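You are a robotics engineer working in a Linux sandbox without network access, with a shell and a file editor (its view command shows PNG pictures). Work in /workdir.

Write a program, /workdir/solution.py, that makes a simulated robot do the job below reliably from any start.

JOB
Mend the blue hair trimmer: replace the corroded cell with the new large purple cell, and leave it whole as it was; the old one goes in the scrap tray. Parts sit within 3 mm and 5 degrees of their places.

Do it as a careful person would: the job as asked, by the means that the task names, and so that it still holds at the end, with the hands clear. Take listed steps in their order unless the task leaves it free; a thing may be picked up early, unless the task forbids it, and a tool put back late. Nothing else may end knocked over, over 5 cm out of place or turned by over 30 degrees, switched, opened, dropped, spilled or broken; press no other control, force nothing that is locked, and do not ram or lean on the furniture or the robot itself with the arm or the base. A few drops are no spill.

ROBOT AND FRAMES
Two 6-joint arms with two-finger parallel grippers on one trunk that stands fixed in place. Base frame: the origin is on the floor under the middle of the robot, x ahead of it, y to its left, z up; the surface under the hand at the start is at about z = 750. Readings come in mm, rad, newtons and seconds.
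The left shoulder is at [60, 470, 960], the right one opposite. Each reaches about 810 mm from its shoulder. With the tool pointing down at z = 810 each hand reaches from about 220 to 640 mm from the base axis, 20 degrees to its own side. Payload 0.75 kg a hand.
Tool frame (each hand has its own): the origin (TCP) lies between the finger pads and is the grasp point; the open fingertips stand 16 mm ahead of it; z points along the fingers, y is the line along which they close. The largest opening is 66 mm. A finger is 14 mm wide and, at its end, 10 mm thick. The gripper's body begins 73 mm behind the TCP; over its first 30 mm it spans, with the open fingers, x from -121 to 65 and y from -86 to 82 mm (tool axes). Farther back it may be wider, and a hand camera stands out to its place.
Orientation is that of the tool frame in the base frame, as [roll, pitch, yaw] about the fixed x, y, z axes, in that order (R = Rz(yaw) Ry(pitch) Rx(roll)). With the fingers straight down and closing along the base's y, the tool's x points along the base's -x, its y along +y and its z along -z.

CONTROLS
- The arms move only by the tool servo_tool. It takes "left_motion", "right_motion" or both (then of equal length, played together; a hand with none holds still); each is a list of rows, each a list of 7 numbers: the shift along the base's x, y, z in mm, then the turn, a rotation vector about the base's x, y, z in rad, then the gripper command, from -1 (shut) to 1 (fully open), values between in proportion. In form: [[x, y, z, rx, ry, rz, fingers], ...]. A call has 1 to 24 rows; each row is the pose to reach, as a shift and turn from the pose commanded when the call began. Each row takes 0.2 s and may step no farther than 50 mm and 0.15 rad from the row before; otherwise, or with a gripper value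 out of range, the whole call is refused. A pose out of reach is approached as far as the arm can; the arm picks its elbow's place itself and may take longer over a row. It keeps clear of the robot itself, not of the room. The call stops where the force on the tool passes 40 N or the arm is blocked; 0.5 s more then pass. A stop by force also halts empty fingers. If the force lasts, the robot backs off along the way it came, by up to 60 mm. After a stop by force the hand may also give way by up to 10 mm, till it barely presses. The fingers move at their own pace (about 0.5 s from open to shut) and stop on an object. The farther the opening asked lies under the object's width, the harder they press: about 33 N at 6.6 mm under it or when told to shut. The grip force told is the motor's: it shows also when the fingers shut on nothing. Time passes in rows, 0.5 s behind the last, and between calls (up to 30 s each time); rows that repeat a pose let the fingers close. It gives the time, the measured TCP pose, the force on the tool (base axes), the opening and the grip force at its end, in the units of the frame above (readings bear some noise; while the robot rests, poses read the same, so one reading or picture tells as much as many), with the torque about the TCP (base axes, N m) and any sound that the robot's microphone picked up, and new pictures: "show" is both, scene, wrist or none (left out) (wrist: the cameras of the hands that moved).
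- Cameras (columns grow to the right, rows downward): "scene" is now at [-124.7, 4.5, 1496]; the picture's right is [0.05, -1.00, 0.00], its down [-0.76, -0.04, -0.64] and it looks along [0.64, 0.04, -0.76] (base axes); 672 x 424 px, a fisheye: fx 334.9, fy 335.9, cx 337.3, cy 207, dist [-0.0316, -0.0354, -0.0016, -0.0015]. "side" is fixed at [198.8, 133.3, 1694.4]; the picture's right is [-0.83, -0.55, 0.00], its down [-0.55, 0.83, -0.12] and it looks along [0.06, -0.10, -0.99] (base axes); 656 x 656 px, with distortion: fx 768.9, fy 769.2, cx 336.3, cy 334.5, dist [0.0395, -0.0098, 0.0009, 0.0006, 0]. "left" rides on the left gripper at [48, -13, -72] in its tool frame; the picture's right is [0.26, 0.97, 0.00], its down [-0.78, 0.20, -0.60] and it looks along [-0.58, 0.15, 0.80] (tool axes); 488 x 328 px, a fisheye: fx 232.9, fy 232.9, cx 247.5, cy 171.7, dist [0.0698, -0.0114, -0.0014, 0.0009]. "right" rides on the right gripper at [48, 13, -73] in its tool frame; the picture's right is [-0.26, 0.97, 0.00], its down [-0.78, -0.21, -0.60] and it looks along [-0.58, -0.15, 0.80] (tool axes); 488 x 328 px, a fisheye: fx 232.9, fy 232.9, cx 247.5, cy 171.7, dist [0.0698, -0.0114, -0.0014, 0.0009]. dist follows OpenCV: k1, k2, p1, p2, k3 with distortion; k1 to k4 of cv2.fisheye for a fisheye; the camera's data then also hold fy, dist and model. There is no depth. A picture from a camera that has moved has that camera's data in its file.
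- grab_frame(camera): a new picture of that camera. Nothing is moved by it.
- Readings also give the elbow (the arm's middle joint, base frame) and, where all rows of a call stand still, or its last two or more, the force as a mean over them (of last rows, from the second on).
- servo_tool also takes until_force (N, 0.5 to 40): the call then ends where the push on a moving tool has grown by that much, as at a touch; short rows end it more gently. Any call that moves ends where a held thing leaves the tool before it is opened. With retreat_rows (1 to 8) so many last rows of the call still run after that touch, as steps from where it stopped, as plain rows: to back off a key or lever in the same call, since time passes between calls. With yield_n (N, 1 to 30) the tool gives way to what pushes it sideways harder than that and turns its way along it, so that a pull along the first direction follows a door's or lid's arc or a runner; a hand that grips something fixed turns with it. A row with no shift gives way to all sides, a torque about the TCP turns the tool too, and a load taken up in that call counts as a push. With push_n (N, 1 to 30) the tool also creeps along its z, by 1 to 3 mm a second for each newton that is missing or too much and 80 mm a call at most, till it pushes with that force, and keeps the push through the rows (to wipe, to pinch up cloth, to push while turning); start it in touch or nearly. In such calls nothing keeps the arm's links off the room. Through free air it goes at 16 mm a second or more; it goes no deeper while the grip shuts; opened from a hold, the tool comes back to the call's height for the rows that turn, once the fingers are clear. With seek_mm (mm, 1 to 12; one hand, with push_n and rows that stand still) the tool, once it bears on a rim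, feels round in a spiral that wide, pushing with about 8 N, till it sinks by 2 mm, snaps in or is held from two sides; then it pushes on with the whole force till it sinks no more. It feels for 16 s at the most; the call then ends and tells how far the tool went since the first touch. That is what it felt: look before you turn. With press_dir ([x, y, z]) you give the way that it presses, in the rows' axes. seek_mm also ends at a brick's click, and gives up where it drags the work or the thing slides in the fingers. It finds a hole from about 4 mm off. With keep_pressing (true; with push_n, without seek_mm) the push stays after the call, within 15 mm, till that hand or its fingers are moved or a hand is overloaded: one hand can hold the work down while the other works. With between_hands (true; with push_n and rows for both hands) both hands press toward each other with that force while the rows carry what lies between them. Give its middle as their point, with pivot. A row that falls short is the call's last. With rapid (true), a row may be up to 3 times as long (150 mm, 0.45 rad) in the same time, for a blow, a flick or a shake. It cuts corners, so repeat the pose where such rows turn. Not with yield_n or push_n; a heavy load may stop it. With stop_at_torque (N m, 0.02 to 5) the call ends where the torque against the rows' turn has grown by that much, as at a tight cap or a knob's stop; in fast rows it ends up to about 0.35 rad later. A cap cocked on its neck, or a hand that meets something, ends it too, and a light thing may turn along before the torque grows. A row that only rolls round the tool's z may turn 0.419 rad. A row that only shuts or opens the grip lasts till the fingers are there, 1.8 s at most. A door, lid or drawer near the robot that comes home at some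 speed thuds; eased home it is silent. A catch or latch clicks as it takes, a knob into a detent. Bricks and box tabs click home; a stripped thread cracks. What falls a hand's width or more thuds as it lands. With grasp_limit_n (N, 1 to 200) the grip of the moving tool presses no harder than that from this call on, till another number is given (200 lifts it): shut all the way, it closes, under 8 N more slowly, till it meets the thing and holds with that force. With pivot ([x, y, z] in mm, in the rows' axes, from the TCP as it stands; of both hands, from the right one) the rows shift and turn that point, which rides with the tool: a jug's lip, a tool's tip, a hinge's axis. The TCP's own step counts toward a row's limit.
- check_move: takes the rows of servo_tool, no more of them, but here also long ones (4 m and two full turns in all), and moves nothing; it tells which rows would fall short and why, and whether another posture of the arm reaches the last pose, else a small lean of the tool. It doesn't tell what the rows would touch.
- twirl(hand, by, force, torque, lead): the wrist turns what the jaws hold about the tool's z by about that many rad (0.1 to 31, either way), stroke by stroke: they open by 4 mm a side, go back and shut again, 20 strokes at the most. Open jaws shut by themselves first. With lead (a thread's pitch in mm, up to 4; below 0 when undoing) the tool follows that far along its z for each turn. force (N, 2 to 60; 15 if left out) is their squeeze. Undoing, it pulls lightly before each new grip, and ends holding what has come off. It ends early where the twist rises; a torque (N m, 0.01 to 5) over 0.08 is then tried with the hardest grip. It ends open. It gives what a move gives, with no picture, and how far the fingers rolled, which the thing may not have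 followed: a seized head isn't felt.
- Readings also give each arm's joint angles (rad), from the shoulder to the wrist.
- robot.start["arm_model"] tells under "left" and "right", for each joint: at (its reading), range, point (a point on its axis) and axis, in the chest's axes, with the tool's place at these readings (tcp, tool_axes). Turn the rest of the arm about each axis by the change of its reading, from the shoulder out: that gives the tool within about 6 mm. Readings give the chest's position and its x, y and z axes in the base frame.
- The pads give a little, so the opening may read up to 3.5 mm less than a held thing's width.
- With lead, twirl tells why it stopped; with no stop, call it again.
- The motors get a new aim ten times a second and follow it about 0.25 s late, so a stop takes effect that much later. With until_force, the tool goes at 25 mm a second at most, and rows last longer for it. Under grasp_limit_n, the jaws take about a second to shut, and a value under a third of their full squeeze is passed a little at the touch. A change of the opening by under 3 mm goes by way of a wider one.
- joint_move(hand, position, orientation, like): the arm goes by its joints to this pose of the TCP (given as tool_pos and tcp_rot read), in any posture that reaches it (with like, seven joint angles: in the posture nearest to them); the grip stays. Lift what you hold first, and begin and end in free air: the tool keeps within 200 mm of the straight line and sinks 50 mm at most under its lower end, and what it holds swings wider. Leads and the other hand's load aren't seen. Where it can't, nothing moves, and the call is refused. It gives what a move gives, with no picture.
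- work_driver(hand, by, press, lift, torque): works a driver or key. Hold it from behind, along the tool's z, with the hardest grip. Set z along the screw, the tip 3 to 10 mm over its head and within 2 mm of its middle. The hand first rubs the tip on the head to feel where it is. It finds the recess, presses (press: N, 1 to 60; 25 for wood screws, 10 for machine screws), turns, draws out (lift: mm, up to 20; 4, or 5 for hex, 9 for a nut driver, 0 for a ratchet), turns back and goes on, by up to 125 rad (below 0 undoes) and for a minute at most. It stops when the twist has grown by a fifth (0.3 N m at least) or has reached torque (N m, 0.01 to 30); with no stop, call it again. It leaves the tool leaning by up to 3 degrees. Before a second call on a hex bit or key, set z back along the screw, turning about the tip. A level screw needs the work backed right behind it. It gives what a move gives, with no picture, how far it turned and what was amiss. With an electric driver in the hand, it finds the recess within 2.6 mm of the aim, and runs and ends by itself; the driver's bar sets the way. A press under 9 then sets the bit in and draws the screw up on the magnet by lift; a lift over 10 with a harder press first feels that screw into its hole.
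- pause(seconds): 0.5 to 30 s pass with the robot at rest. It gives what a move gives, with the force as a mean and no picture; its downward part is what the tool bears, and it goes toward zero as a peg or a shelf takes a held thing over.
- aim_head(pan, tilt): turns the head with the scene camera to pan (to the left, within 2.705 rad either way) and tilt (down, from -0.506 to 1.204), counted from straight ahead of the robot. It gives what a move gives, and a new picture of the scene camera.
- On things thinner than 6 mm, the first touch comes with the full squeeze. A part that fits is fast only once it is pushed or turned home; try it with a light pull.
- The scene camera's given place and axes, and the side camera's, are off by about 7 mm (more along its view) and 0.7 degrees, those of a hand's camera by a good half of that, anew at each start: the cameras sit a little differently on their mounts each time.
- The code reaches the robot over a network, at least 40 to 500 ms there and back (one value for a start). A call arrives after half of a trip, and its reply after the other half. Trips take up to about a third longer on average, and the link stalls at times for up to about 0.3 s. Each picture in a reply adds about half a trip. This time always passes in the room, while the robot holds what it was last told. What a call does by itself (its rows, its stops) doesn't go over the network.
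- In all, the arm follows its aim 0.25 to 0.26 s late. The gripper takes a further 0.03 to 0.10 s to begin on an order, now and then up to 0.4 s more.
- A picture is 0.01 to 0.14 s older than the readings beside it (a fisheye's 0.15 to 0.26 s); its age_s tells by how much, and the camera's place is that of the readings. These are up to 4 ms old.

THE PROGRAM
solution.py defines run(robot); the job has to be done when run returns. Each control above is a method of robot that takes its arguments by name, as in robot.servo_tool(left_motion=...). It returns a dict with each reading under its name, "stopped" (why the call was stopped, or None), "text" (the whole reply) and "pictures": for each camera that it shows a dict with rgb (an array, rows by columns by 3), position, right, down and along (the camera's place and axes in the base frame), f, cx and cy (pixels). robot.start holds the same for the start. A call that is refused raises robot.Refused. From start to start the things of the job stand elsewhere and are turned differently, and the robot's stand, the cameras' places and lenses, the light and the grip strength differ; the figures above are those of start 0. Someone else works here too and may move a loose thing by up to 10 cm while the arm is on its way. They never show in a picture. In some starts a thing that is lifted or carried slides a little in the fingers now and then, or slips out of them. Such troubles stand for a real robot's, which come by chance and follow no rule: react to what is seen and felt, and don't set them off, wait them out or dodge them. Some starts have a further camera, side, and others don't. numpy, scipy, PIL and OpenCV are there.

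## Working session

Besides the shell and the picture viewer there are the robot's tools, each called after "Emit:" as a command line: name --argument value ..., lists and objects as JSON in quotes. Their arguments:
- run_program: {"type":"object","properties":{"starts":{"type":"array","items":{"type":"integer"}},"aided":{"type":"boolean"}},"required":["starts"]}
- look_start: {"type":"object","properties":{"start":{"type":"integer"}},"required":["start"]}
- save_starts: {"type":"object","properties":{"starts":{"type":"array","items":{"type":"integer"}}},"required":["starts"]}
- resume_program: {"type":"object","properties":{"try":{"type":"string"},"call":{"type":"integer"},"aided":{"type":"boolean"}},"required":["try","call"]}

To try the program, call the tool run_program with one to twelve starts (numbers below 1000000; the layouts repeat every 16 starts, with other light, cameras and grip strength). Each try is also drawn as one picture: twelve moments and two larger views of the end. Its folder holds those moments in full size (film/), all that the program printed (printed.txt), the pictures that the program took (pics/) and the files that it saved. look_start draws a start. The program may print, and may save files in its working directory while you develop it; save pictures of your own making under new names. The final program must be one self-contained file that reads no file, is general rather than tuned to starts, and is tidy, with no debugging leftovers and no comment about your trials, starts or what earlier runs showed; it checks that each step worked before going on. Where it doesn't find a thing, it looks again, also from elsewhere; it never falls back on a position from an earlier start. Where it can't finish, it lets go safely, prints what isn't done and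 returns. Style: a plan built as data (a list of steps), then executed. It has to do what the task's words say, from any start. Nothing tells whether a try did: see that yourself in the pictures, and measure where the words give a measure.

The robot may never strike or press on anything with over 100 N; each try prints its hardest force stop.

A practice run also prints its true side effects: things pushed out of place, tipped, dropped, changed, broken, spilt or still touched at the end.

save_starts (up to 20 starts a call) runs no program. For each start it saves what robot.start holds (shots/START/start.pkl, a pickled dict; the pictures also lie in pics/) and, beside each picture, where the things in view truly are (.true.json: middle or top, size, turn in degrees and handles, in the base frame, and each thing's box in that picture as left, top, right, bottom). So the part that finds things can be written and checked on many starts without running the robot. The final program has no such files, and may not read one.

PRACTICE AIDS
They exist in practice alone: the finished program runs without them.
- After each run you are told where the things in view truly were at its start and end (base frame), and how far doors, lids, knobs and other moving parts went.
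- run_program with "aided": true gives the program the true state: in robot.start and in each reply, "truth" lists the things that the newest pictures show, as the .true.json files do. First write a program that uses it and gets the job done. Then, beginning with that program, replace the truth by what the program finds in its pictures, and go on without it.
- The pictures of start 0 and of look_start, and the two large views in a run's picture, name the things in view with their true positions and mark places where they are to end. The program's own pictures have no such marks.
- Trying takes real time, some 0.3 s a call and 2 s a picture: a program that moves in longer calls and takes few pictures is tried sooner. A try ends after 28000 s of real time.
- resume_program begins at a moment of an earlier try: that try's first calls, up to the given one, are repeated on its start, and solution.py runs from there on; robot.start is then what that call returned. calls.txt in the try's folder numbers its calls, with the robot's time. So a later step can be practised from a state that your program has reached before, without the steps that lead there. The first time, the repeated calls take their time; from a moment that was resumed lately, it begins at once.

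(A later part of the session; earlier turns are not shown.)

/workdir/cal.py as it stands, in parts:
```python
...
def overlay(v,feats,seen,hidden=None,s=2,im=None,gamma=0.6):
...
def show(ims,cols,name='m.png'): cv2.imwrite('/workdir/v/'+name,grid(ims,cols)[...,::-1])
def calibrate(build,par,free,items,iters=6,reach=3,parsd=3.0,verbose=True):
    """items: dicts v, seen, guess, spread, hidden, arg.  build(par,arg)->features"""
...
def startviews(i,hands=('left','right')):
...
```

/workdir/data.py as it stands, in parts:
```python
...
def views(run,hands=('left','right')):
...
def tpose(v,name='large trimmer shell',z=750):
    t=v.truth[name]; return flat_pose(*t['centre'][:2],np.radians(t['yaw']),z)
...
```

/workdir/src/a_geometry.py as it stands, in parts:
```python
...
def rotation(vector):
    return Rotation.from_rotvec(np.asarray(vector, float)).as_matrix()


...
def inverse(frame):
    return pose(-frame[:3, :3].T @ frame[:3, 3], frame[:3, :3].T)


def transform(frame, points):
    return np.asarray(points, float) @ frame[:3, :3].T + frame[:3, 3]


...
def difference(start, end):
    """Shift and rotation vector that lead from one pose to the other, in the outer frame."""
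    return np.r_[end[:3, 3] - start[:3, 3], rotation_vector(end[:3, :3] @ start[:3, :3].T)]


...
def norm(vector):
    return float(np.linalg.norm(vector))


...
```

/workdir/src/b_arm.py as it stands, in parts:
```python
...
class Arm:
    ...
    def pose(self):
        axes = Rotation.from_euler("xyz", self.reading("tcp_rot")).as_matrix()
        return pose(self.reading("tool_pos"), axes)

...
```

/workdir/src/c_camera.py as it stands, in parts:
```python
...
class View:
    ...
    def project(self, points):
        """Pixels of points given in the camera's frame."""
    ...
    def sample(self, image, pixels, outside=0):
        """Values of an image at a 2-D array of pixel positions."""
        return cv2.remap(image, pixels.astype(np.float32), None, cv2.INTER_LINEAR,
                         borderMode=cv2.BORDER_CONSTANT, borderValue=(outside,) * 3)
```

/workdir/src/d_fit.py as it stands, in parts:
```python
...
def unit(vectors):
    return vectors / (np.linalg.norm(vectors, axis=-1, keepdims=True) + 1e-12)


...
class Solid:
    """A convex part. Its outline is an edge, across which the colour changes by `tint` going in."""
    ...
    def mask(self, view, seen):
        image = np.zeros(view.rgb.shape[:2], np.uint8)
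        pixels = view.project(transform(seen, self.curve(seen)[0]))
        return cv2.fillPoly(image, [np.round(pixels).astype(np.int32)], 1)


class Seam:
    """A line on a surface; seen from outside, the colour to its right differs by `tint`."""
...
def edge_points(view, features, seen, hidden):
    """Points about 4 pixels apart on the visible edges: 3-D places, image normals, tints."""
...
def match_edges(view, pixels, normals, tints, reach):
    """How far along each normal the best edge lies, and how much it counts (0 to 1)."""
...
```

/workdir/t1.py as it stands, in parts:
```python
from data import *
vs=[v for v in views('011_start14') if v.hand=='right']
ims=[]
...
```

Emit:
run_program --starts '[1,2,5,6,7,8,9,10]' --aided true

```text
start 1: the program ran to its end; ended at 67 s after 21 calls; force stops 0; side effects: none; picture: runs/012_start1/film.png
truly, at the start (base frame, mm): large trimmer shell middle [475.0, 71.0, 764.0], turned -90.0 degrees; large purple cell middle [374.0, 96.0, 759.0], turned 171.0 degrees; blue trimmer cover middle [475.0, 54.0, 769.0], turned -90.0 degrees; scrap tray top [380.0, -185.0, 754.0], turned -90.0 degrees; new parts tray middle [375.0, 220.0, 756.0], turned -90.0 degrees; scrap tray middle [380.0, -185.0, 762.0], turned -90.0 degrees; cell charger plug middle [625.0, 327.0, 806.0], turned 0.0 degrees; cell charger cord middle [634.0, 235.0, 757.0]; battery cell middle [605.0, -80.0, 759.0], turned 180.0 degrees; charger button middle [658.0, 120.0, 775.0], slid to -0.0 (shut 0.0, open 1.0); flux brush middle [568.0, -253.0, 754.0], turned -92.0 degrees; battery cell middle [605.0, -38.0, 759.0], turned 180.0 degrees; spare cell tray middle [605.0, -40.0, 754.0], turned 90.0 degrees; battery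 cell middle [605.0, 4.0, 759.0], turned 180.0 degrees; brass wool pot middle [634.0, -168.0, 766.0], turned 90.0 degrees; cell charger middle [670.0, 90.0, 768.0], turned -90.0 degrees
truly, at the end (base frame, mm): large trimmer shell middle [475.0, 71.0, 764.0], turned -90.0 degrees; large purple cell middle [374.0, 96.0, 759.0], turned 171.0 degrees; blue trimmer cover middle [475.0, 54.0, 769.0], turned -90.0 degrees; scrap tray top [380.0, -185.0, 754.0], turned -90.0 degrees; new parts tray middle [375.0, 220.0, 756.0], turned -90.0 degrees; scrap tray middle [380.0, -185.0, 762.0], turned -90.0 degrees; stubby screwdriver middle [568.0, -410.0, 766.0], turned 95.0 degrees; flux brush middle [568.0, -253.0, 754.0], turned -92.0 degrees; contact cleaner nozzle middle [634.0, -516.0, 964.0], slid to -0.0 (shut 0.0, open 3.0); cell charger plug middle [625.0, 327.0, 806.0], turned 0.0 degrees; contact cleaner can middle [634.0, -508.0, 853.0], turned 90.0 degrees; computer mouse middle [635.0, -350.0, 772.0], turned 174.0 degrees; clear tape roll middle [632.0, -448.0, 762.0], turned 90.0 degrees; flux tin lid middle [634.0, -248.0, 768.0], turned 90.0 degrees; flux tin middle [634.0, -248.0, 761.0], turned 90.0 degrees; cell charger cord middle [634.0, 235.0, 757.0]
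truly, parts that move: charger button slides from 0 (shut) to 1 (open) mm: -0 at the start, -0 to -0 on the way, -0 at the end; contact cleaner nozzle slides from 0 (shut) to 3 (open) mm: -0 at the start, -0 to -0 on the way, -0 at the end; cell charger spring contact slides from -1 (shut) to 2 (open) mm: -0.6 at the start, -0.6 to -0.6 on the way, -0.6 at the end

start 2: the program ran to its end; ended at 80 s after 22 calls; force stops 0; side effects: none; picture: runs/012_start2/film.png
truly, at the start (base frame, mm): large trimmer shell middle [459.0, 29.0, 764.0], turned -10.0 degrees; large purple cell middle [370.0, 303.0, 759.0], turned -55.0 degrees; blue trimmer cover middle [476.0, 26.0, 769.0], turned -10.0 degrees; scrap tray top [430.0, -185.0, 754.0], turned -90.0 degrees; new parts tray middle [425.0, 220.0, 756.0], turned -90.0 degrees; scrap tray middle [430.0, -185.0, 762.0], turned -90.0 degrees; cell charger plug middle [675.0, 327.0, 806.0], turned 0.0 degrees; battery cell middle [655.0, -80.0, 759.0], turned 180.0 degrees; battery cell middle [655.0, -38.0, 759.0], turned 180.0 degrees; spare cell tray middle [655.0, -40.0, 754.0], turned 90.0 degrees; battery cell middle [655.0, 4.0, 759.0], turned 180.0 degrees; cell charger cord middle [684.0, 235.0, 757.0]; flux brush middle [618.0, -253.0, 754.0], turned -92.0 degrees; charger button middle [708.0, 120.0, 775.0], slid to -0.0 (shut 0.0, open 1.0); brass wool pot middle [684.0, -168.0, 766.0], turned 90.0 degrees
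truly, at the end (base frame, mm): large trimmer shell middle [459.0, 29.0, 764.0], turned -10.0 degrees; large purple cell middle [370.0, 303.0, 759.0], turned -55.0 degrees; blue trimmer cover middle [476.0, 26.0, 769.0], turned -10.0 degrees; scrap tray top [430.0, -185.0, 754.0], turned -90.0 degrees; new parts tray middle [425.0, 220.0, 756.0], turned -90.0 degrees; scrap tray middle [430.0, -185.0, 762.0], turned -90.0 degrees; stubby screwdriver middle [618.0, -410.0, 766.0], turned 95.0 degrees; flux brush middle [618.0, -253.0, 754.0], turned -92.0 degrees; contact cleaner nozzle middle [684.0, -516.0, 964.0], slid to -0.0 (shut 0.0, open 3.0); cell charger plug middle [675.0, 327.0, 806.0], turned 0.0 degrees; contact cleaner can middle [684.0, -508.0, 853.0], turned 90.0 degrees; computer mouse middle [685.0, -350.0, 772.0], turned 174.0 degrees
truly, parts that move: charger button slides from 0 (shut) to 1 (open) mm: -0 at the start, -0 to -0 on the way, -0 at the end; contact cleaner nozzle slides from 0 (shut) to 3 (open) mm: -0 at the start, -0 to -0 on the way, -0 at the end; cell charger spring contact slides from -1 (shut) to 2 (open) mm: -0.6 at the start, -0.6 to -0.6 on the way, -0.6 at the end

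start 5: the program ran to its end; ended at 75 s after 23 calls; force stops 0; side effects: none; picture: runs/012_start5/film.png
truly, at the start (base frame, mm): large trimmer shell middle [408.0, 15.0, 764.0], turned -118.0 degrees; large purple cell middle [363.0, 272.0, 759.0], turned 120.0 degrees; blue trimmer cover middle [400.0, 0.0, 769.0], turned -118.0 degrees; scrap tray top [421.0, -165.0, 754.0], turned 104.0 degrees; scrap tray middle [421.0, -165.0, 762.0], turned 104.0 degrees; new parts tray middle [375.0, 170.0, 756.0], turned -90.0 degrees; battery cell middle [605.0, -130.0, 759.0], turned -180.0 degrees; battery cell middle [605.0, -88.0, 759.0], turned -180.0 degrees; spare cell tray middle [605.0, -90.0, 754.0], turned 90.0 degrees; battery cell middle [605.0, -46.0, 759.0], turned -180.0 degrees; flux brush middle [568.0, -303.0, 754.0], turned -92.0 degrees; brass wool pot middle [634.0, -218.0, 766.0], turned 90.0 degrees; cell charger plug middle [625.0, 277.0, 806.0], turned 0.0 degrees; cell charger cord middle [634.0, 185.0, 757.0]; flux tin lid middle [634.0, -298.0, 768.0], turned 90.0 degrees; flux tin middle [634.0, -298.0, 761.0], turned 90.0 degrees
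truly, at the end (base frame, mm): large trimmer shell middle [408.0, 15.0, 764.0], turned -118.0 degrees; large purple cell middle [363.0, 272.0, 759.0], turned 120.0 degrees; blue trimmer cover middle [400.0, 0.0, 769.0], turned -118.0 degrees; scrap tray top [421.0, -165.0, 754.0], turned 104.0 degrees; new parts tray middle [375.0, 170.0, 756.0], turned -90.0 degrees; scrap tray middle [421.0, -165.0, 762.0], turned 104.0 degrees; stubby screwdriver middle [568.0, -460.0, 766.0], turned 95.0 degrees; flux brush middle [568.0, -303.0, 754.0], turned -92.0 degrees; cell charger plug middle [625.0, 277.0, 806.0], turned 0.0 degrees; contact cleaner nozzle middle [634.0, -566.0, 964.0], slid to -0.0 (shut 0.0, open 3.0); computer mouse middle [635.0, -400.0, 772.0], turned 174.0 degrees; flux tin lid middle [634.0, -298.0, 768.0], turned 90.0 degrees; contact cleaner can middle [634.0, -558.0, 853.0], turned 90.0 degrees; flux tin middle [634.0, -298.0, 761.0], turned 90.0 degrees; clear tape roll middle [632.0, -498.0, 762.0], turned 90.0 degrees; brass wool pot middle [634.0, -218.0, 766.0], turned 90.0 degrees
truly, parts that move: contact cleaner nozzle slides from 0 (shut) to 3 (open) mm: -0 at the start, -0 to -0 on the way, -0 at the end; cell tester spring contact slides from -1 (shut) to 2 (open) mm: -0.6 at the start, -0.6 to -0.6 on the way, -0.6 at the end; charger button slides from 0 (shut) to 1 (open) mm: -0 at the start, -0 to -0 on the way, -0 at the end; cell charger spring contact slides from -1 (shut) to 2 (open) mm: -0.6 at the start, -0.6 to -0.6 on the way, -0.6 at the end

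start 6: the program ran to its end; ended at 85 s after 24 calls; force stops 0; side effects: none; picture: runs/012_start6/film.png
truly, at the start (base frame, mm): large trimmer shell middle [381.0, 90.0, 764.0], turned -63.0 degrees; large purple cell middle [368.0, 423.0, 759.0], turned 153.0 degrees; blue trimmer cover middle [389.0, 75.0, 769.0], turned -63.0 degrees; scrap tray top [330.0, -85.0, 754.0], turned -90.0 degrees; scrap tray middle [330.0, -85.0, 762.0], turned -90.0 degrees; new parts tray middle [325.0, 320.0, 756.0], turned -90.0 degrees; cell charger plug middle [575.0, 427.0, 806.0], turned 0.0 degrees; cell charger cord middle [584.0, 335.0, 757.0]; charger button middle [608.0, 220.0, 775.0], slid to -0.0 (shut 0.0, open 1.0); flux brush middle [518.0, -153.0, 754.0], turned -92.0 degrees; cell charger middle [620.0, 190.0, 768.0], turned -90.0 degrees; battery cell middle [555.0, 20.0, 759.0], turned -180.0 degrees; brass wool pot middle [584.0, -68.0, 766.0], turned 90.0 degrees; battery cell middle [555.0, 104.0, 759.0], turned -180.0 degrees; flux tin lid middle [584.0, -148.0, 768.0], turned 90.0 degrees; battery cell middle [555.0, 62.0, 759.0], turned -180.0 degrees
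truly, at the end (base frame, mm): large trimmer shell middle [381.0, 90.0, 764.0], turned -63.0 degrees; large purple cell middle [368.0, 423.0, 759.0], turned 153.0 degrees; blue trimmer cover middle [389.0, 75.0, 769.0], turned -63.0 degrees; scrap tray top [330.0, -85.0, 754.0], turned -90.0 degrees; new parts tray middle [325.0, 320.0, 756.0], turned -90.0 degrees; contact cleaner nozzle middle [584.0, -416.0, 964.0], slid to -0.0 (shut 0.0, open 3.0); stubby screwdriver middle [518.0, -310.0, 766.0], turned 95.0 degrees; contact cleaner can middle [584.0, -408.0, 853.0], turned 90.0 degrees; cell charger plug middle [575.0, 427.0, 806.0], turned 0.0 degrees; clear tape roll middle [582.0, -348.0, 762.0], turned 90.0 degrees; scrap tray middle [330.0, -85.0, 762.0], turned -90.0 degrees; cell charger cord middle [584.0, 335.0, 757.0]; computer mouse middle [585.0, -250.0, 772.0], turned 174.0 degrees; flux brush middle [518.0, -153.0, 754.0], turned -92.0 degrees; thermal pad blister pack middle [620.0, -485.0, 756.0], turned 78.0 degrees; charger button middle [608.0, 220.0, 775.0], slid to -0.0 (shut 0.0, open 1.0)
truly, parts that move: charger button slides from 0 (shut) to 1 (open) mm: -0 at the start, -0 to -0 on the way, -0 at the end; contact cleaner nozzle slides from 0 (shut) to 3 (open) mm: -0 at the start, -0 to -0 on the way, -0 at the end; cell charger spring contact slides from -1 (shut) to 2 (open) mm: -0.6 at the start, -0.6 to -0.6 on the way, -0.6 at the end; combination pliers handle turns from 0 (shut) to 28 (open) degrees: 0 at the start, 0 to 0 on the way, 0 at the end; soldering iron button slides from 0 (shut) to 1 (open) mm: -0 at the start, -0 to -0 on the way, -0 at the end

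start 7: the program ran to its end; ended at 56 s after 19 calls; force stops 0; side effects: none; picture: runs/012_start7/film.png
truly, at the start (base frame, mm): large trimmer shell middle [357.0, 77.0, 764.0], turned -127.0 degrees; large purple cell middle [329.0, 199.0, 759.0], turned 11.0 degrees; blue trimmer cover middle [347.0, 63.0, 769.0], turned -127.0 degrees; scrap tray top [330.0, -135.0, 754.0], turned -90.0 degrees; scrap tray middle [330.0, -135.0, 762.0], turned -90.0 degrees; battery cell middle [555.0, -30.0, 759.0], turned 180.0 degrees; cell charger plug middle [575.0, 377.0, 806.0], turned 0.0 degrees; battery cell middle [555.0, 12.0, 759.0], turned 180.0 degrees; flux brush middle [518.0, -203.0, 754.0], turned -92.0 degrees; spare cell tray middle [555.0, 10.0, 754.0], turned 90.0 degrees; battery cell middle [555.0, 54.0, 759.0], turned 180.0 degrees; brass wool pot middle [584.0, -118.0, 766.0], turned 90.0 degrees; new parts tray middle [325.0, 270.0, 756.0], turned -90.0 degrees; flux tin lid middle [584.0, -198.0, 768.0], turned 90.0 degrees; flux tin middle [584.0, -198.0, 761.0], turned 90.0 degrees; cell charger cord middle [584.0, 285.0, 757.0]
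truly, at the end (base frame, mm): large trimmer shell middle [357.0, 77.0, 764.0], turned -127.0 degrees; large purple cell middle [329.0, 199.0, 759.0], turned 11.0 degrees; blue trimmer cover middle [347.0, 63.0, 769.0], turned -127.0 degrees; scrap tray top [330.0, -135.0, 754.0], turned -90.0 degrees; new parts tray middle [325.0, 270.0, 756.0], turned -90.0 degrees; stubby screwdriver middle [518.0, -360.0, 766.0], turned 95.0 degrees; contact cleaner nozzle middle [584.0, -466.0, 964.0], slid to -0.0 (shut 0.0, open 3.0); scrap tray middle [330.0, -135.0, 762.0], turned -90.0 degrees; contact cleaner can middle [584.0, -458.0, 853.0], turned 90.0 degrees; cell charger plug middle [575.0, 377.0, 806.0], turned 0.0 degrees; clear tape roll middle [582.0, -398.0, 762.0], turned 90.0 degrees; flux brush middle [518.0, -203.0, 754.0], turned -92.0 degrees; computer mouse middle [585.0, -300.0, 772.0], turned 174.0 degrees; cell charger cord middle [584.0, 285.0, 757.0]; flux tin lid middle [584.0, -198.0, 768.0], turned 90.0 degrees; stiff cleaning brush middle [522.0, -632.0, 754.0], turned 93.0 degrees
truly, parts that move: contact cleaner nozzle slides from 0 (shut) to 3 (open) mm: -0 at the start, -0 to -0 on the way, -0 at the end; charger button slides from 0 (shut) to 1 (open) mm: -0 at the start, -0 to -0 on the way, -0 at the end; cell charger spring contact slides from -1 (shut) to 2 (open) mm: -0.6 at the start, -0.6 to -0.6 on the way, -0.6 at the end; combination pliers handle turns from 0 (shut) to 28 (open) degrees: 0 at the start, 0 to 0 on the way, 0 at the end

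start 8: the program ran to its end; ended at 76 s after 21 calls; force stops 0; side effects: none; picture: runs/012_start8/film.png
truly, at the start (base frame, mm): large trimmer shell middle [423.0, -24.0, 764.0], turned -129.0 degrees; large purple cell middle [387.0, 131.0, 759.0], turned 36.0 degrees; blue trimmer cover middle [412.0, -37.0, 769.0], turned -129.0 degrees; scrap tray top [430.0, -185.0, 754.0], turned -90.0 degrees; new parts tray middle [425.0, 220.0, 756.0], turned -90.0 degrees; scrap tray middle [430.0, -185.0, 762.0], turned -90.0 degrees; battery cell middle [655.0, 4.0, 759.0], turned 180.0 degrees; flux brush middle [618.0, -253.0, 754.0], turned -92.0 degrees
truly, at the end (base frame, mm): large trimmer shell middle [423.0, -24.0, 764.0], turned -129.0 degrees; large purple cell middle [387.0, 131.0, 759.0], turned 36.0 degrees; blue trimmer cover middle [412.0, -37.0, 769.0], turned -129.0 degrees; scrap tray top [430.0, -185.0, 754.0], turned -90.0 degrees; new parts tray middle [425.0, 220.0, 756.0], turned -90.0 degrees; scrap tray middle [430.0, -185.0, 762.0], turned -90.0 degrees; stubby screwdriver middle [618.0, -410.0, 766.0], turned 95.0 degrees; flux brush middle [618.0, -253.0, 754.0], turned -92.0 degrees; contact cleaner nozzle middle [684.0, -516.0, 964.0], slid to -0.0 (shut 0.0, open 3.0); cell charger plug middle [675.0, 327.0, 806.0], turned 0.0 degrees; contact cleaner can middle [684.0, -508.0, 853.0], turned 90.0 degrees; computer mouse middle [685.0, -350.0, 772.0], turned 174.0 degrees
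truly, parts that move: contact cleaner nozzle slides from 0 (shut) to 3 (open) mm: -0 at the start, -0 to -0 on the way, -0 at the end; charger button slides from 0 (shut) to 1 (open) mm: -0 at the start, -0 to -0 on the way, -0 at the end; cell charger spring contact slides from -1 (shut) to 2 (open) mm: -0.6 at the start, -0.6 to -0.6 on the way, -0.6 at the end

start 9: the program ran to its end; ended at 73 s after 23 calls; force stops 0; side effects: none; picture: runs/012_start9/film.png
truly, at the start (base frame, mm): large trimmer shell middle [387.0, -56.0, 764.0], turned -168.0 degrees; large purple cell middle [318.0, 45.0, 759.0], turned 77.0 degrees; blue trimmer cover middle [370.0, -59.0, 769.0], turned -168.0 degrees; scrap tray top [380.0, -235.0, 754.0], turned -90.0 degrees; new parts tray middle [375.0, 170.0, 756.0], turned -90.0 degrees; scrap tray middle [380.0, -235.0, 762.0], turned -90.0 degrees; flux brush middle [568.0, -303.0, 754.0], turned -92.0 degrees; battery cell middle [605.0, -130.0, 759.0], turned 180.0 degrees; battery cell middle [605.0, -88.0, 759.0], turned 180.0 degrees
truly, at the end (base frame, mm): large trimmer shell middle [387.0, -56.0, 764.0], turned -168.0 degrees; large purple cell middle [318.0, 45.0, 759.0], turned 77.0 degrees; blue trimmer cover middle [370.0, -59.0, 769.0], turned -168.0 degrees; scrap tray top [380.0, -235.0, 754.0], turned -90.0 degrees; scrap tray middle [380.0, -235.0, 762.0], turned -90.0 degrees; new parts tray middle [375.0, 170.0, 756.0], turned -90.0 degrees; stubby screwdriver middle [568.0, -460.0, 766.0], turned 95.0 degrees; flux brush middle [568.0, -303.0, 754.0], turned -92.0 degrees; cell charger plug middle [625.0, 277.0, 806.0], turned 0.0 degrees; contact cleaner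 nozzle middle [634.0, -566.0, 964.0], slid to -0.0 (shut 0.0, open 3.0); computer mouse middle [635.0, -400.0, 772.0], turned 174.0 degrees; flux tin lid middle [634.0, -298.0, 768.0], turned 90.0 degrees; contact cleaner can middle [634.0, -558.0, 853.0], turned 90.0 degrees; flux tin middle [634.0, -298.0, 761.0], turned 90.0 degrees; clear tape roll middle [632.0, -498.0, 762.0], turned 90.0 degrees; brass wool pot middle [634.0, -218.0, 766.0], turned 90.0 degrees
truly, parts that move: contact cleaner nozzle slides from 0 (shut) to 3 (open) mm: -0 at the start, -0 to -0 on the way, -0 at the end

start 10: the program ran to its end; ended at 75 s after 22 calls; force stops 0; side effects: none; picture: runs/012_start10/film.png
truly, at the start (base frame, mm): large trimmer shell middle [396.0, -44.0, 764.0], turned -129.0 degrees; large purple cell middle [278.0, 6.0, 759.0], turned -82.0 degrees; blue trimmer cover middle [385.0, -58.0, 769.0], turned -129.0 degrees; scrap tray top [330.0, -235.0, 754.0], turned -90.0 degrees; new parts tray middle [325.0, 170.0, 756.0], turned -90.0 degrees; scrap tray middle [330.0, -235.0, 762.0], turned -90.0 degrees; battery cell middle [555.0, -46.0, 759.0], turned 180.0 degrees; flux brush middle [518.0, -303.0, 754.0], turned -92.0 degrees; charger button middle [608.0, 70.0, 775.0], slid to -0.0 (shut 0.0, open 1.0); battery cell middle [555.0, -88.0, 759.0], turned 180.0 degrees; battery cell middle [555.0, -130.0, 759.0], turned 180.0 degrees; spare cell tray middle [555.0, -90.0, 754.0], turned 90.0 degrees; brass wool pot middle [584.0, -218.0, 766.0], turned 90.0 degrees; flux tin lid middle [584.0, -298.0, 768.0], turned 90.0 degrees; cell charger cord middle [584.0, 185.0, 757.0]; cell charger middle [620.0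, 40.0, 768.0], turned -90.0 degrees
truly, at the end (base frame, mm): large trimmer shell middle [396.0, -44.0, 764.0], turned -129.0 degrees; large purple cell middle [278.0, 6.0, 759.0], turned -82.0 degrees; blue trimmer cover middle [385.0, -58.0, 769.0], turned -129.0 degrees; scrap tray top [330.0, -235.0, 754.0], turned -90.0 degrees; scrap tray middle [330.0, -235.0, 762.0], turned -90.0 degrees; new parts tray middle [325.0, 170.0, 756.0], turned -90.0 degrees; stubby screwdriver middle [518.0, -460.0, 766.0], turned 95.0 degrees; flux brush middle [518.0, -303.0, 754.0], turned -92.0 degrees; cell charger plug middle [575.0, 277.0, 806.0], turned 0.0 degrees; computer mouse middle [585.0, -400.0, 772.0], turned 174.0 degrees; contact cleaner nozzle middle [584.0, -566.0, 964.0], slid to -0.0 (shut 0.0, open 3.0); flux tin lid middle [584.0, -298.0, 768.0], turned 90.0 degrees; contact cleaner can middle [584.0, -558.0, 853.0], turned 90.0 degrees; flux tin middle [584.0, -298.0, 761.0], turned 90.0 degrees; clear tape roll middle [582.0, -498.0, 762.0], turned 90.0 degrees; brass wool pot middle [584.0, -218.0, 766.0], turned 90.0 degrees
truly, parts that move: charger button slides from 0 (shut) to 1 (open) mm: -0 at the start, -0 to -0 on the way, -0 at the end; contact cleaner nozzle slides from 0 (shut) to 3 (open) mm: -0 at the start, -0 to -0 on the way, -0 at the end; cell charger spring contact slides from -1 (shut) to 2 (open) mm: -0.6 at the start, -0.6 to -0.6 on the way, -0.6 at the end; cell tester spring contact slides from -1 (shut) to 2 (open) mm: -0.6 at the start, -0.6 to -0.6 on the way, -0.6 at the end
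```

```bash
cd /workdir && cat > t2.py <<'E'
from cal import *
DARK=(-1/3,)*3
def build(p,w):
    F=[]
    for s in(1,-1):
        A=(p['a'],s*(w/2+p['g']),p['zt']); B=(-p['a'],s*(w/2+p['g']),p['zt']); D=(-p['b'],s*(w/2+p['g2']),-35); E=(p['c'],s*(w/2+p['t']),-15)
        for seg in ([E,A],[A,B],[B,D]):
            if w<5 and seg[0]!=E: continue
            seg=np.array(seg); d=unit(seg[1]-seg[0]); seg=np.array([seg[0]+d*1.2,seg[1]-d*1.2])
            F.append(Seam(seg if s<0 else seg[::-1],(0.5,0,-0.85),DARK))
    return F
par=dict(a=5,g=0,g2=2,zt=16,b=17,c=11,t=15)
vs=[]
for i in (1,2,5,6,7,8,9,10): vs+=[v for v in views(f'012_start{i}') if v.call>0]
items=[]
for v in vs:
    g=inverse(v.pose)@v.tool; items.append(dict(v=v,guess=g,seen=g,spread=[2.5,2.5,2.5,.004,.004,.004],hidden=np.zeros(v.rgb.shape[:2],np.uint8),arg=round(v.width,1)))
for rep in range(3):
    for I in items: I['seen'],I['sh'],n=fit(I['v'],build(par,I['arg']),I['guess'],I['spread'],I['hidden'],reaches=(24,18,14,10,7,5,3,3))
    par=calibrate(build,par,list(par),[I for I in items if I['sh']>0.3],iters=5,reach=5 if rep==0 else 3,parsd=5)
E=np.array([difference(inverse(I['guess']),inverse(I['seen'])) for I in items])
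for I,e in list(zip(items,E))[:30]: print(I['v'].run,I['v'].hand,I['arg'],e[:3],np.degrees(e[3:]),round(I['sh'],2))
print(E.mean(0),E.std(0))
show([overlay(I['v'],build(par,I['arg']),I['seen'])[150:520,230:760] for I in items[::11][:9]],3)
E
python t2.py
```

```text
0 rms 0.466  wsum 0.708 step 4.89
4 rms 0.212  wsum 0.866 step 0.02
a=5.27(0.02) g=0.70(0.05) g2=5.76(0.07) zt=17.93(0.30) b=24.04(0.14) c=11.27(0.11) t=16.98(0.30)
0 rms 0.183  wsum 0.824 step 0.28
4 rms 0.182  wsum 0.824 step 0.0
a=5.29(0.02) g=0.78(0.05) g2=5.84(0.07) zt=18.23(0.30) b=24.10(0.14) c=11.32(0.11) t=17.26(0.30)
0 rms 0.184  wsum 0.822 step 0.01
4 rms 0.182  wsum 0.823 step 0.0
a=5.29(0.02) g=0.78(0.05) g2=5.84(0.07) zt=18.22(0.30) b=24.09(0.14) c=11.31(0.11) t=17.27(0.30)
012_start1 left 66.2 [-3.3 -1.5 -1.9] [ 0.2  0.  -0.4] 0.84
012_start1 left 66.2 [-3.5 -2.3 -2. ] [ 0.2 -0.  -0.4] 0.85
012_start1 left 40.1 [-2.7 -2.5 -3.4] [ 0.2  0.  -0.3] 0.99
012_start1 left 14.5 [-2.6 -1.9 -2.5] [ 0.2 -0.  -0.1] 0.99
012_start1 left 66.0 [-3.3 -2.2 -1.4] [ 0.2 -0.  -0.4] 0.84
012_start1 left 66.0 [-3.7 -1.1 -2. ] [ 0.1  0.  -0.3] 0.96
012_start1 left 66.0 [-3.8 -1.2 -2. ] [ 0.1 -0.  -0.3] 0.96
012_start1 left 66.0 [-4.4 -1.8 -2.1] [ 0.2  0.  -0.4] 0.95
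012_start1 left 66.0 [-4.  -2.3 -2. ] [ 0.3  0.  -0.4] 1.0
012_start1 left 66.0 [-4.1 -1.1 -1.9] [ 0.2 -0.  -0.3] 0.97
012_start1 left 66.0 [-3.5 -1.  -2.2] [ 0.2  0.  -0.3] 0.93
012_start1 right 65.9 [-7.2  3.  -2.5] [ 0.2 -0.1 -0.2] 0.98
012_start1 right 65.9 [-6.9  2.8 -2.1] [ 0.2 -0.1 -0.2] 0.97
012_start1 right 40.0 [-6.5  2.9 -3.8] [ 0.1 -0.  -0.1] 0.98
012_start1 right 14.9 [-5.2  3.4 -7.1] [ 0.  0. -0.] 0.98
012_start1 right 65.8 [-7.1  2.7 -2.1] [ 0.2 -0.  -0.2] 0.97
012_start2 left 66.2 [-4.3 -2.2  5. ] [-0.  -0.1  0.2] 0.87
012_start2 left 66.2 [-2.  -1.2 -2.2] [-0.1 -0.1  0. ] 0.57
012_start2 left 40.1 [-4.4 -2.   3.4] [-0.1  0.   0.2] 0.81
012_start2 left 15.1 [-2.1 -2.5 -1.2] [-0. -0.  0.] 0.76
012_start2 left 65.9 [-2.4 -1.2 -1.6] [-0.2 -0.1  0. ] 0.57
012_start2 left 65.9 [-4.7 -0.9  5.3] [-0.  -0.1  0.2] 0.84
012_start2 left 65.9 [-5.2 -1.1  5.7] [-0.1 -0.1  0.2] 1.0
012_start2 left 65.9 [-4.2 -1.6  5.4] [-0.1 -0.1  0.2] 0.91
012_start2 left 65.9 [-5.1 -2.1  5.7] [-0.1 -0.1  0.1] 0.99
012_start2 left 65.9 [-4.7 -0.8  5.4] [-0.1 -0.1  0.3] 0.96
012_start2 left 65.9 [-6.  -1.3  5. ] [-0.1 -0.1  0.1] 0.97
012_start2 left 65.9 [-6.  -1.7  4.8] [-0.1 -0.1  0.2] 0.97
012_start2 right 66.1 [-2.8 -2.9  4.2] [ 0.1 -0.   0.1] 0.99
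012_start2 right 66.1 [-2.8 -3.3  4.1] [ 0.1 -0.   0.1] 0.99
[-3.8 -0.3  0.   0.  -0.  -0. ] [2.9 2.1 3.8 0.  0.  0. ]
```

View /workdir/v/m.png

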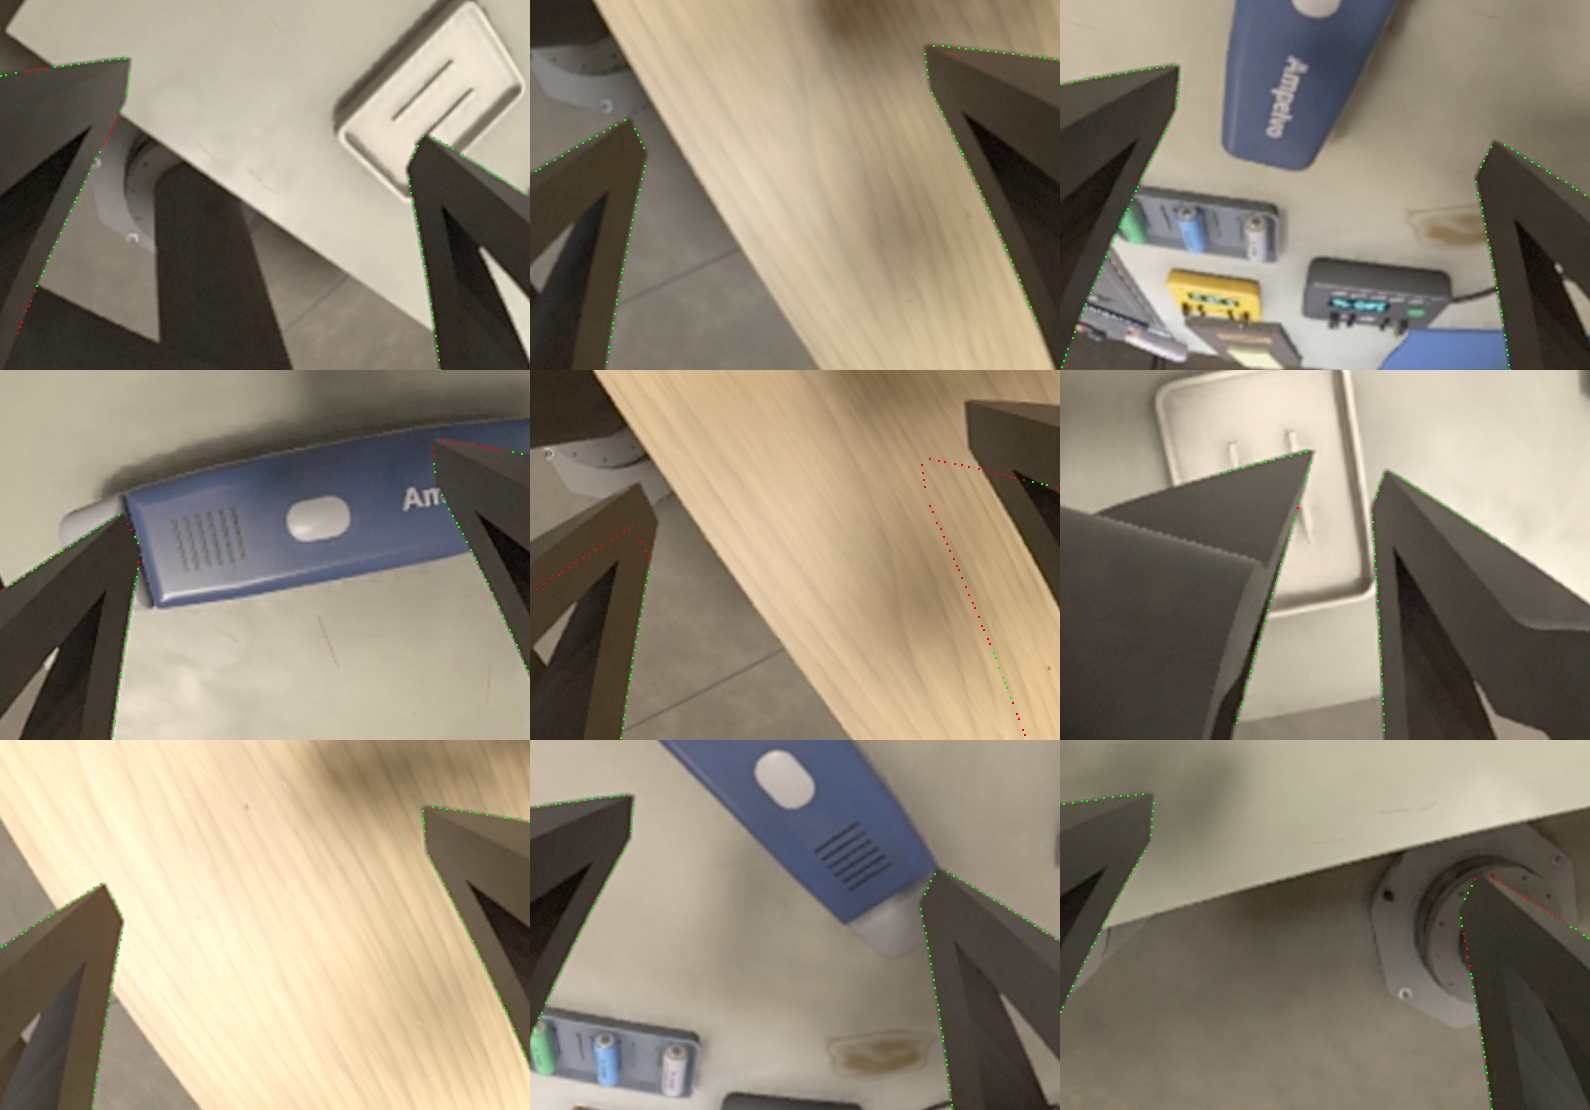

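```bash
cd /workdir && cat > t3.py <<'E'
exec(open('t2.py').read().split("par=dict")[0])
from scipy.optimize import least_squares
par=dict(a=5.29,g=0.78,g2=5.84,zt=18.22,b=24.09,c=11.31,t=17.27)
def rays(v,px):
    d=(px-v.centre)/v.focal; r=np.linalg.norm(d,axis=1); th=r.copy(); k=v.dist
    for _ in range(8): a=th*th; th=r/(1+a*(k[0]+a*(k[1]+a*(k[2]+a*k[3]))))
    return np.c_[d*(np.sin(th)/r)[:,None],np.cos(th)]
vs=[]
for i in (1,2,5,6,7,8,9,10): vs+=[v for v in views(f'012_start{i}') if v.call>0]
for r in('011_start14','011_start3'): vs+=[v for v in views(r) if v.width>5][2::5]+[v for v in views(r) if 5<v.width<60]
vs+=[v for i in range(16) for v in startviews(i)]
def search(v,F,g):
    P,N,T=edge_points(v,F,g,np.zeros(v.rgb.shape[:2],np.uint8))
    S=np.stack(np.meshgrid(*[np.arange(-12,12.1,1.5)]*3),-1).reshape(-1,3)
    px=v.project(transform(g,P[None]+S[:,None])); im=v.tone.mean(2)
    c=np.clip(v.sample(im,px-3*N)-v.sample(im,px+3*N),-1,2.5).mean(1)-0.0005*(S**2).sum(1)
    return g@pose(S[c.argmax()])
obs=[];cams={}
for v in vs:
    g=inverse(v.pose)@v.tool; F=build(par,round(v.width,1)); hid=np.zeros(v.rgb.shape[:2],np.uint8)
    seen,sh,n=fit(v,F,search(v,F,g),[4,4,4,.005,.005,.005],hid,reaches=(6,4,3,3))
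    if sh<0.7: continue
    key=(int(str(v.run).split('start')[-1]),v.hand); cams.setdefault(key,len(cams)); L=[]
    for fi,f in enumerate(F):
        P,N,T=edge_points(v,[f],seen,hid); px=v.project(transform(seen,P)); o,w=match_edges(v,px,N,T,2.5); ok=(w>.5)&(abs(o)<1)
        if ok.sum()>1: L.append((fi,rays(v,(px+o[:,None]*N)[ok])[::2]@inverse(g)[:3,:3].T))
    obs.append((cams[key],v.width,inverse(g)[:3,3],L,difference(inverse(g),inverse(seen))))
print(len(obs),len(cams))
names=['xa','xb','g','g2','zt','zb','b','c','t']; x0=[5.29,-5.29,.78,5.84,18.2,18.2,24,11.3,17.3]
def res(x):
    p=dict(zip(names,x)); C=x[9:9+6*len(cams)].reshape(-1,6); O=x[9+6*len(cams):].reshape(-1,2); R=[]
    for (ci,w,c0,L,_),o in zip(obs,O):
        c=c0+C[ci,:3]; Rm=rotation(C[ci,3:]*0.001)
        for fi,r in L:
            s=1 if fi<3 else -1; h=w/2+o[0]*s+o[1]
            A=(p['xa'],s*(h+p['g']),p['zt']); B=(p['xb'],s*(h+p['g']),p['zb']); D=(-p['b'],s*(h+p['g2']),-35); E=(p['c'],s*(h+p['t']),-15)
            a,b=np.array([[E,A],[A,B],[B,D]][fi%3]); n=unit(np.cross(a-c,b-c)); R.append(r@(Rm.T@n)*233/0.4)
    return np.concatenate(R+[C[:,:3].ravel()/2.8,C[:,3:].ravel()/5,O[:,0]/0.5,O[:,1]/0.1])
from scipy.sparse import lil_matrix
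x=np.r_[x0,np.zeros(6*len(cams)+2*len(obs))]
for ci,w,c0,L,d in obs: x[9+6*ci:12+6*ci]=d[:3]
n=len(res(x)); S=lil_matrix((n,len(x))); i=0
for oi,(ci,w,c0,L,_) in enumerate(obs):
    m=sum(len(r) for _,r in L); S[i:i+m,:9]=1; S[i:i+m,9+6*ci:15+6*ci]=1; k=9+6*len(cams)+2*oi; S[i:i+m,k:k+2]=1; i+=m
idx=np.arange(len(x)); C=idx[9:9+6*len(cams)].reshape(-1,6); O=idx[9+6*len(cams):].reshape(-1,2)
for j,k in enumerate(np.r_[C[:,:3].ravel(),C[:,3:].ravel(),O[:,0],O[:,1]]): S[i+j,k]=1
from scipy.optimize._numdiff import approx_derivative
for it in range(5):
    J=approx_derivative(res,x,method='2-point',sparsity=S,abs_step=1e-4); r=res(x); H=(J.T@J).toarray(); x=x-np.linalg.solve(H,J.T@r)
sd=np.sqrt(np.diag(np.linalg.inv(H)))
print('rms',np.sqrt((res(x)[:i]**2).mean())*.4,' '.join(f'{k}={a:.2f}({b:.2f})' for k,a,b in zip(names,x,sd)))
Cx=x[9:9+6*len(cams)].reshape(-1,6); print(Cx.mean(0),Cx.std(0),abs(Cx).max(0)); Ox=x[9+6*len(cams):].reshape(-1,2); print(Ox.std(0).round(2)*10)
pickle.dump({k:Cx[i] for k,i in cams.items()},open('cams.pkl','wb'))
print([(k,Cx[i,:3].round(0)) for k,i in cams.items()][:8])
E
time python t3.py
```

```text
200 31
rms 0.4864777680375131 xa=8.86(0.51) xb=-1.53(0.51) g=0.52(0.03) g2=5.62(0.06) zt=17.02(0.52) zb=15.79(0.52) b=19.86(0.54) c=14.75(0.52) t=16.26(0.27)
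[ 0.   0.1  0.  -0.1 -2.   0.2] [3.1 2.4 3.6 4.  4.3 3.9] [ 7.8  4.5  8.2 10.6 10.6  8.7]
[5.5 4.7]
[((1, 'left'), array([-0., -1., -2.])), ((1, 'right'), array([-3.,  3., -3.])), ((2, 'left'), array([-1., -2.,  4.])), ((2, 'right'), array([ 1., -3.,  3.])), ((5, 'left'), array([ 4.,  1., -2.])), ((5, 'right'), array([-8., -4.,  4.])), ((6, 'left'), array([-2., -2.,  0.])), ((6, 'right'), array([-2., -0.,  5.]))]
real	0m53.533s
user	0m49.054s
sys	0m5.744s
```

```bash
cd /workdir && cat > src/e_shapes.py <<'E'


# ---------------------------------------------------------------- shapes (mm)

DARKER = (-0.33, -0.33, -0.33)
LESS_RED = (-0.7, -0.3, 0.0)
MORE_RED = (0.7, 0.3, 0.0)


def finger_edges(width):
    """The fingertips' outline as the hand's camera sees it, in the tool frame."""
    edges = []
    for side in (1, -1):
        line = np.array([(14.8, 16.3, -15), (8.9, 0.5, 17), (-1.5, 0.5, 15.8), (-19.9, 5.6, -35)])
        line = ((line + (0, width / 2, 0)) * (1, side, 1))[::-side]
        for start, end in zip(line, line[1:]):
            trim = 1.2 * unit(end - start)
            edges.append(Seam([start + trim, end - trim], (0.5, 0, -0.85), DARKER))
    return edges


def finger_solids(width):
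    tip = np.array([(14.8, 16.3, -15), (8.9, 0.5, 17), (-1.5, 0.5, 15.8), (-19.9, 5.6, -35),
                    (-30, 8, -62), (20, 6, -35), (24, 40, -45), (20, 40, -70)])
    return [Solid((tip + (0, width / 2, 0)) * (1, side, 1)) for side in (1, -1)]
E
cat > shp.py <<'E'
from cal import *
from scipy.interpolate import CubicSpline
CAMS=pickle.load(open('/workdir/cams.pkl','rb'))
def mount(v):
    c=CAMS[(int(str(v.run).split('start')[-1]),v.hand)]; m=inverse(v.tool)@v.pose
    return pose(m[:3,3]+c[:3],rotation(c[3:]*.001)@m[:3,:3])
def fmask(v):
    s=inverse(mount(v)); m=sum(f.mask(v,s) for f in finger_solids(v.width))
    return cv2.dilate((m>0).astype(np.uint8),np.ones((9,9)))
def plan(wf,x0,x1,r0,r1,inset):
    a=np.linspace(0,math.pi/2,7); pts=[]
    for x,r,s in((x0,r0,-1),(x1,r1,1)):
        if r>0:
            rr=max(r-inset,0.5); cx=x-s*(inset+rr); xs=cx+s*rr*np.cos(a); pts+=list(zip(xs,wf(xs)-inset-rr+rr*np.sin(a)))
        else: pts+=[(x,wf(x)-inset)]
    xs=np.linspace(x0+max(r0,inset)+2,x1-max(r1,inset)-2,14); pts+=list(zip(xs,wf(xs)-inset))
    pts=np.array(pts,float); return np.vstack([pts,pts*(1,-1)])
def block(wf,x0,x1,r0,r1,levels,hf=None):
    out=[]
    for z,i in levels:
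        p=plan(wf,x0,x1,r0,r1,i); out.append(np.c_[p,np.full(len(p),z)*(hf(p[:,0]) if hf else 1)])
    return np.vstack(out)
def arc(z0,z1,ry,n=6):
    a=np.linspace(0,math.pi/2,n); return list(zip(z0+(z1-z0)*np.sin(a),ry*(1-np.cos(a))))
def patch(x,y,z,hx,hy,r):
    a=np.linspace(0,math.pi/2,6); P=[]
    for k,(sx,sy) in enumerate(((1,1),(-1,1),(-1,-1),(1,-1))):
        P+=[(x+sx*(hx-r)+r*np.cos(b+k*math.pi/2),y+sy*(hy-r)+r*np.sin(b+k*math.pi/2),z) for b in a]
    return np.array(P+P[:1])[::-1]
PAR=dict(w0=22,w1=22.8,w2=23,w3=22,w4=20.5,w5=18.5,h0=28,h1=28,h2=28,rty=7,rtz=7,rby=7,rbz=7,rp=8,xt=93.5,xs=-59.5,xn=-88,wn0=20,wn1=21.7,hn0=27,hn1=27.5,rn=8,bx=2,bl=10,bw=6.7,br=6,bz=28.5,vx=-44,vp=4,vl=9,split=11)
def wfun(p): return CubicSpline([-59.5,-30,0,30,60,90],[p['w%d'%i] for i in range(6)])
def closed(p,arg=None):
    wf=wfun(p); hq=np.poly1d(np.polyfit([-59.5,15,90],[p['h0'],p['h1'],p['h2']],2)); hf=lambda x:hq(x)/28
    top=arc(28-p['rtz'],28,p['rty']); bot=arc(p['rbz'],0,p['rby'])
    body=np.vstack([block(wf,p['xs'],p['xt'],0,p['rp'],top,hf),block(wf,p['xs'],p['xt'],0,p['rp'],bot)])
    wn=lambda x:np.interp(x,[-88,-59.5],[p['wn0'],p['wn1']]); hn=lambda x:np.interp(x,[-88,-59.5],[p['hn0'],p['hn1']])/28
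    nose=np.vstack([block(wn,p['xn'],p['xs'],p['rn'],0,top,hn),block(wn,p['xn'],p['xs'],p['rn'],0,bot)])
    B=Solid(body,LESS_RED); N=Solid(nose); 
    B.behind=[Solid(nose+(1.5,0,0))]; N.behind=[Solid(body+(-1.5,0,0))]
    a=np.linspace(-0.0,math.pi/2,6); w=wf(p['xs']); h=hq(p['xs'])
    half=np.c_[np.full(6,p['xs']),w-p['rty']+p['rty']*np.cos(a),h-p['rtz']+p['rtz']*np.sin(a)]; nn=np.c_[0*a,np.cos(a),np.sin(a)]
    seam=Seam(np.vstack([half*(1,-1,1),half[::-1]]),np.vstack([nn*(1,-1,1),nn[::-1]]),LESS_RED)
    button=Seam(patch(p['bx'],0,p['bz'],p['bl'],p['bw'],p['br']),UP,MORE_RED)
    return [B,N,seam,button]
E
cat > t4.py <<'E'
from shp import *
vs=[]
for r in('011_start14','011_start3'): vs+=[v for v in views(r) if v.call>3][::2]
for i in (1,2,5,6,7,8,9,10): vs+=[v for v in views(f'012_start{i}') if v.call>0]
def search(v,F,g,hid,R=18):
    P,N,T=edge_points(v,F,g,hid)
    if len(P)<30: return None
    k=T.any(1); P,N,T=P[k][::2],N[k][::2],T[k][::2]; best=(-9,None)
    S=np.stack(np.meshgrid(np.arange(-R,R+.1,2),np.arange(-R,R+.1,2),[0]),-1).reshape(-1,3)
    for yaw in np.radians([-6,-3,0,3,6]):
        px=v.project(transform(g,(P@rotation(UP*yaw).T)[None]+S[:,None]))
        c=np.clip(((v.sample(v.tone,px+3*N)-v.sample(v.tone,px-3*N))*T).sum(2),-1,2).mean(1)
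        if c.max()>best[0]: best=(c.max(),g@pose(S[c.argmax()],rotation(UP*yaw)))
    return best[1]
items=[]; F=closed(PAR); seenp=set()
for v in vs:
    if 'large trimmer shell' not in v.truth or v.width<60: continue
    if (v.run,tuple(v.tool[:3,3].round(-0))) in seenp: continue
    seenp.add((v.run,tuple(v.tool[:3,3].round(-0))))
    g=inverse(v.tool@mount(v))@tpose(v)
    if norm(g[:3,3])>250 or g[2,3]/norm(g[:3,3])<0.75: continue
    hid=fmask(v); s=search(v,F,g,hid)
    if s is None: continue
    sp=[15,15,10,.08,.08,.08]; seen,sh,n=fit(v,F,s,sp,hid,reaches=(8,6,4,3,3))
    items.append(dict(v=v,guess=s,seen=seen,spread=sp,hidden=hid,sh=sh,n=n,g=g))
print(len(items),np.round([I['sh'] for I in items],2)*100)
items=[I for I in items if I['sh']>0.45 and I['n']>50]
par=PAR; free=[k for k in PAR if k not in('xt','xs','vx','vp','vl','split')]
par=calibrate(closed,par,free,items,iters=5,reach=3,parsd=2)
pickle.dump(par,open('par.pkl','wb'))
pickle.dump([(I['v'].run,I['v'].call,I['v'].hand,I['seen'],I['g']) for I in items],open('seen.pkl','wb'))
F=closed(par); show([overlay(I['v'],F,I['seen'],I['hidden'])[:560,100:876] for I in items[::len(items)//6][:6]],2)
E
time python t4.py
```

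```text
109 [88. 89. 82. 90. 91. 86. 88. 78. 81. 89. 87. 89. 88. 88. 84. 88. 87. 80. 70. 77. 86. 90. 88. 86. 85. 92. 79. 86. 85. 88. 91. 78. 90. 81. 87. 93. 84. 83. 86. 75. 87. 87.
 87. 78. 84. 64. 93. 75. 92. 61. 55. 85. 60. 75. 59. 79. 88. 84. 94. 90. 88. 86. 90. 52. 84. 91. 80. 88. 79. 85. 91. 96. 91. 91. 75. 89. 94. 95. 46. 76. 68. 91. 84. 97.
 89. 90. 86. 94. 82. 91. 92. 87. 82. 79. 79. 85. 90. 75. 88. 93. 88. 80. 89. 84. 80. 89. 82. 89. 77.]
0 rms 0.342  wsum 0.622 step 1.25
4 rms 0.231  wsum 0.761 step 0.2
w0=21.32(0.08) w1=22.57(0.04) w2=22.37(0.03) w3=22.19(0.04) w4=21.06(0.04) w5=19.14(0.08) h0=26.92(0.32) h1=27.79(0.30) h2=28.18(0.35) rty=3.53(0.32) rtz=4.36(0.28) rby=6.85(0.70) rbz=6.88(0.43) rp=7.90(0.22) xn=-88.84(0.15) wn0=19.13(0.13) wn1=21.73(0.13) hn0=25.78(0.41) hn1=26.13(0.47) rn=8.17(0.33) bx=2.54(0.10) bl=10.09(0.04) bw=6.58(0.02) br=6.16(0.12) bz=30.20(0.29)
real	0m49.313s
user	0m47.869s
sys	0m1.492s
```

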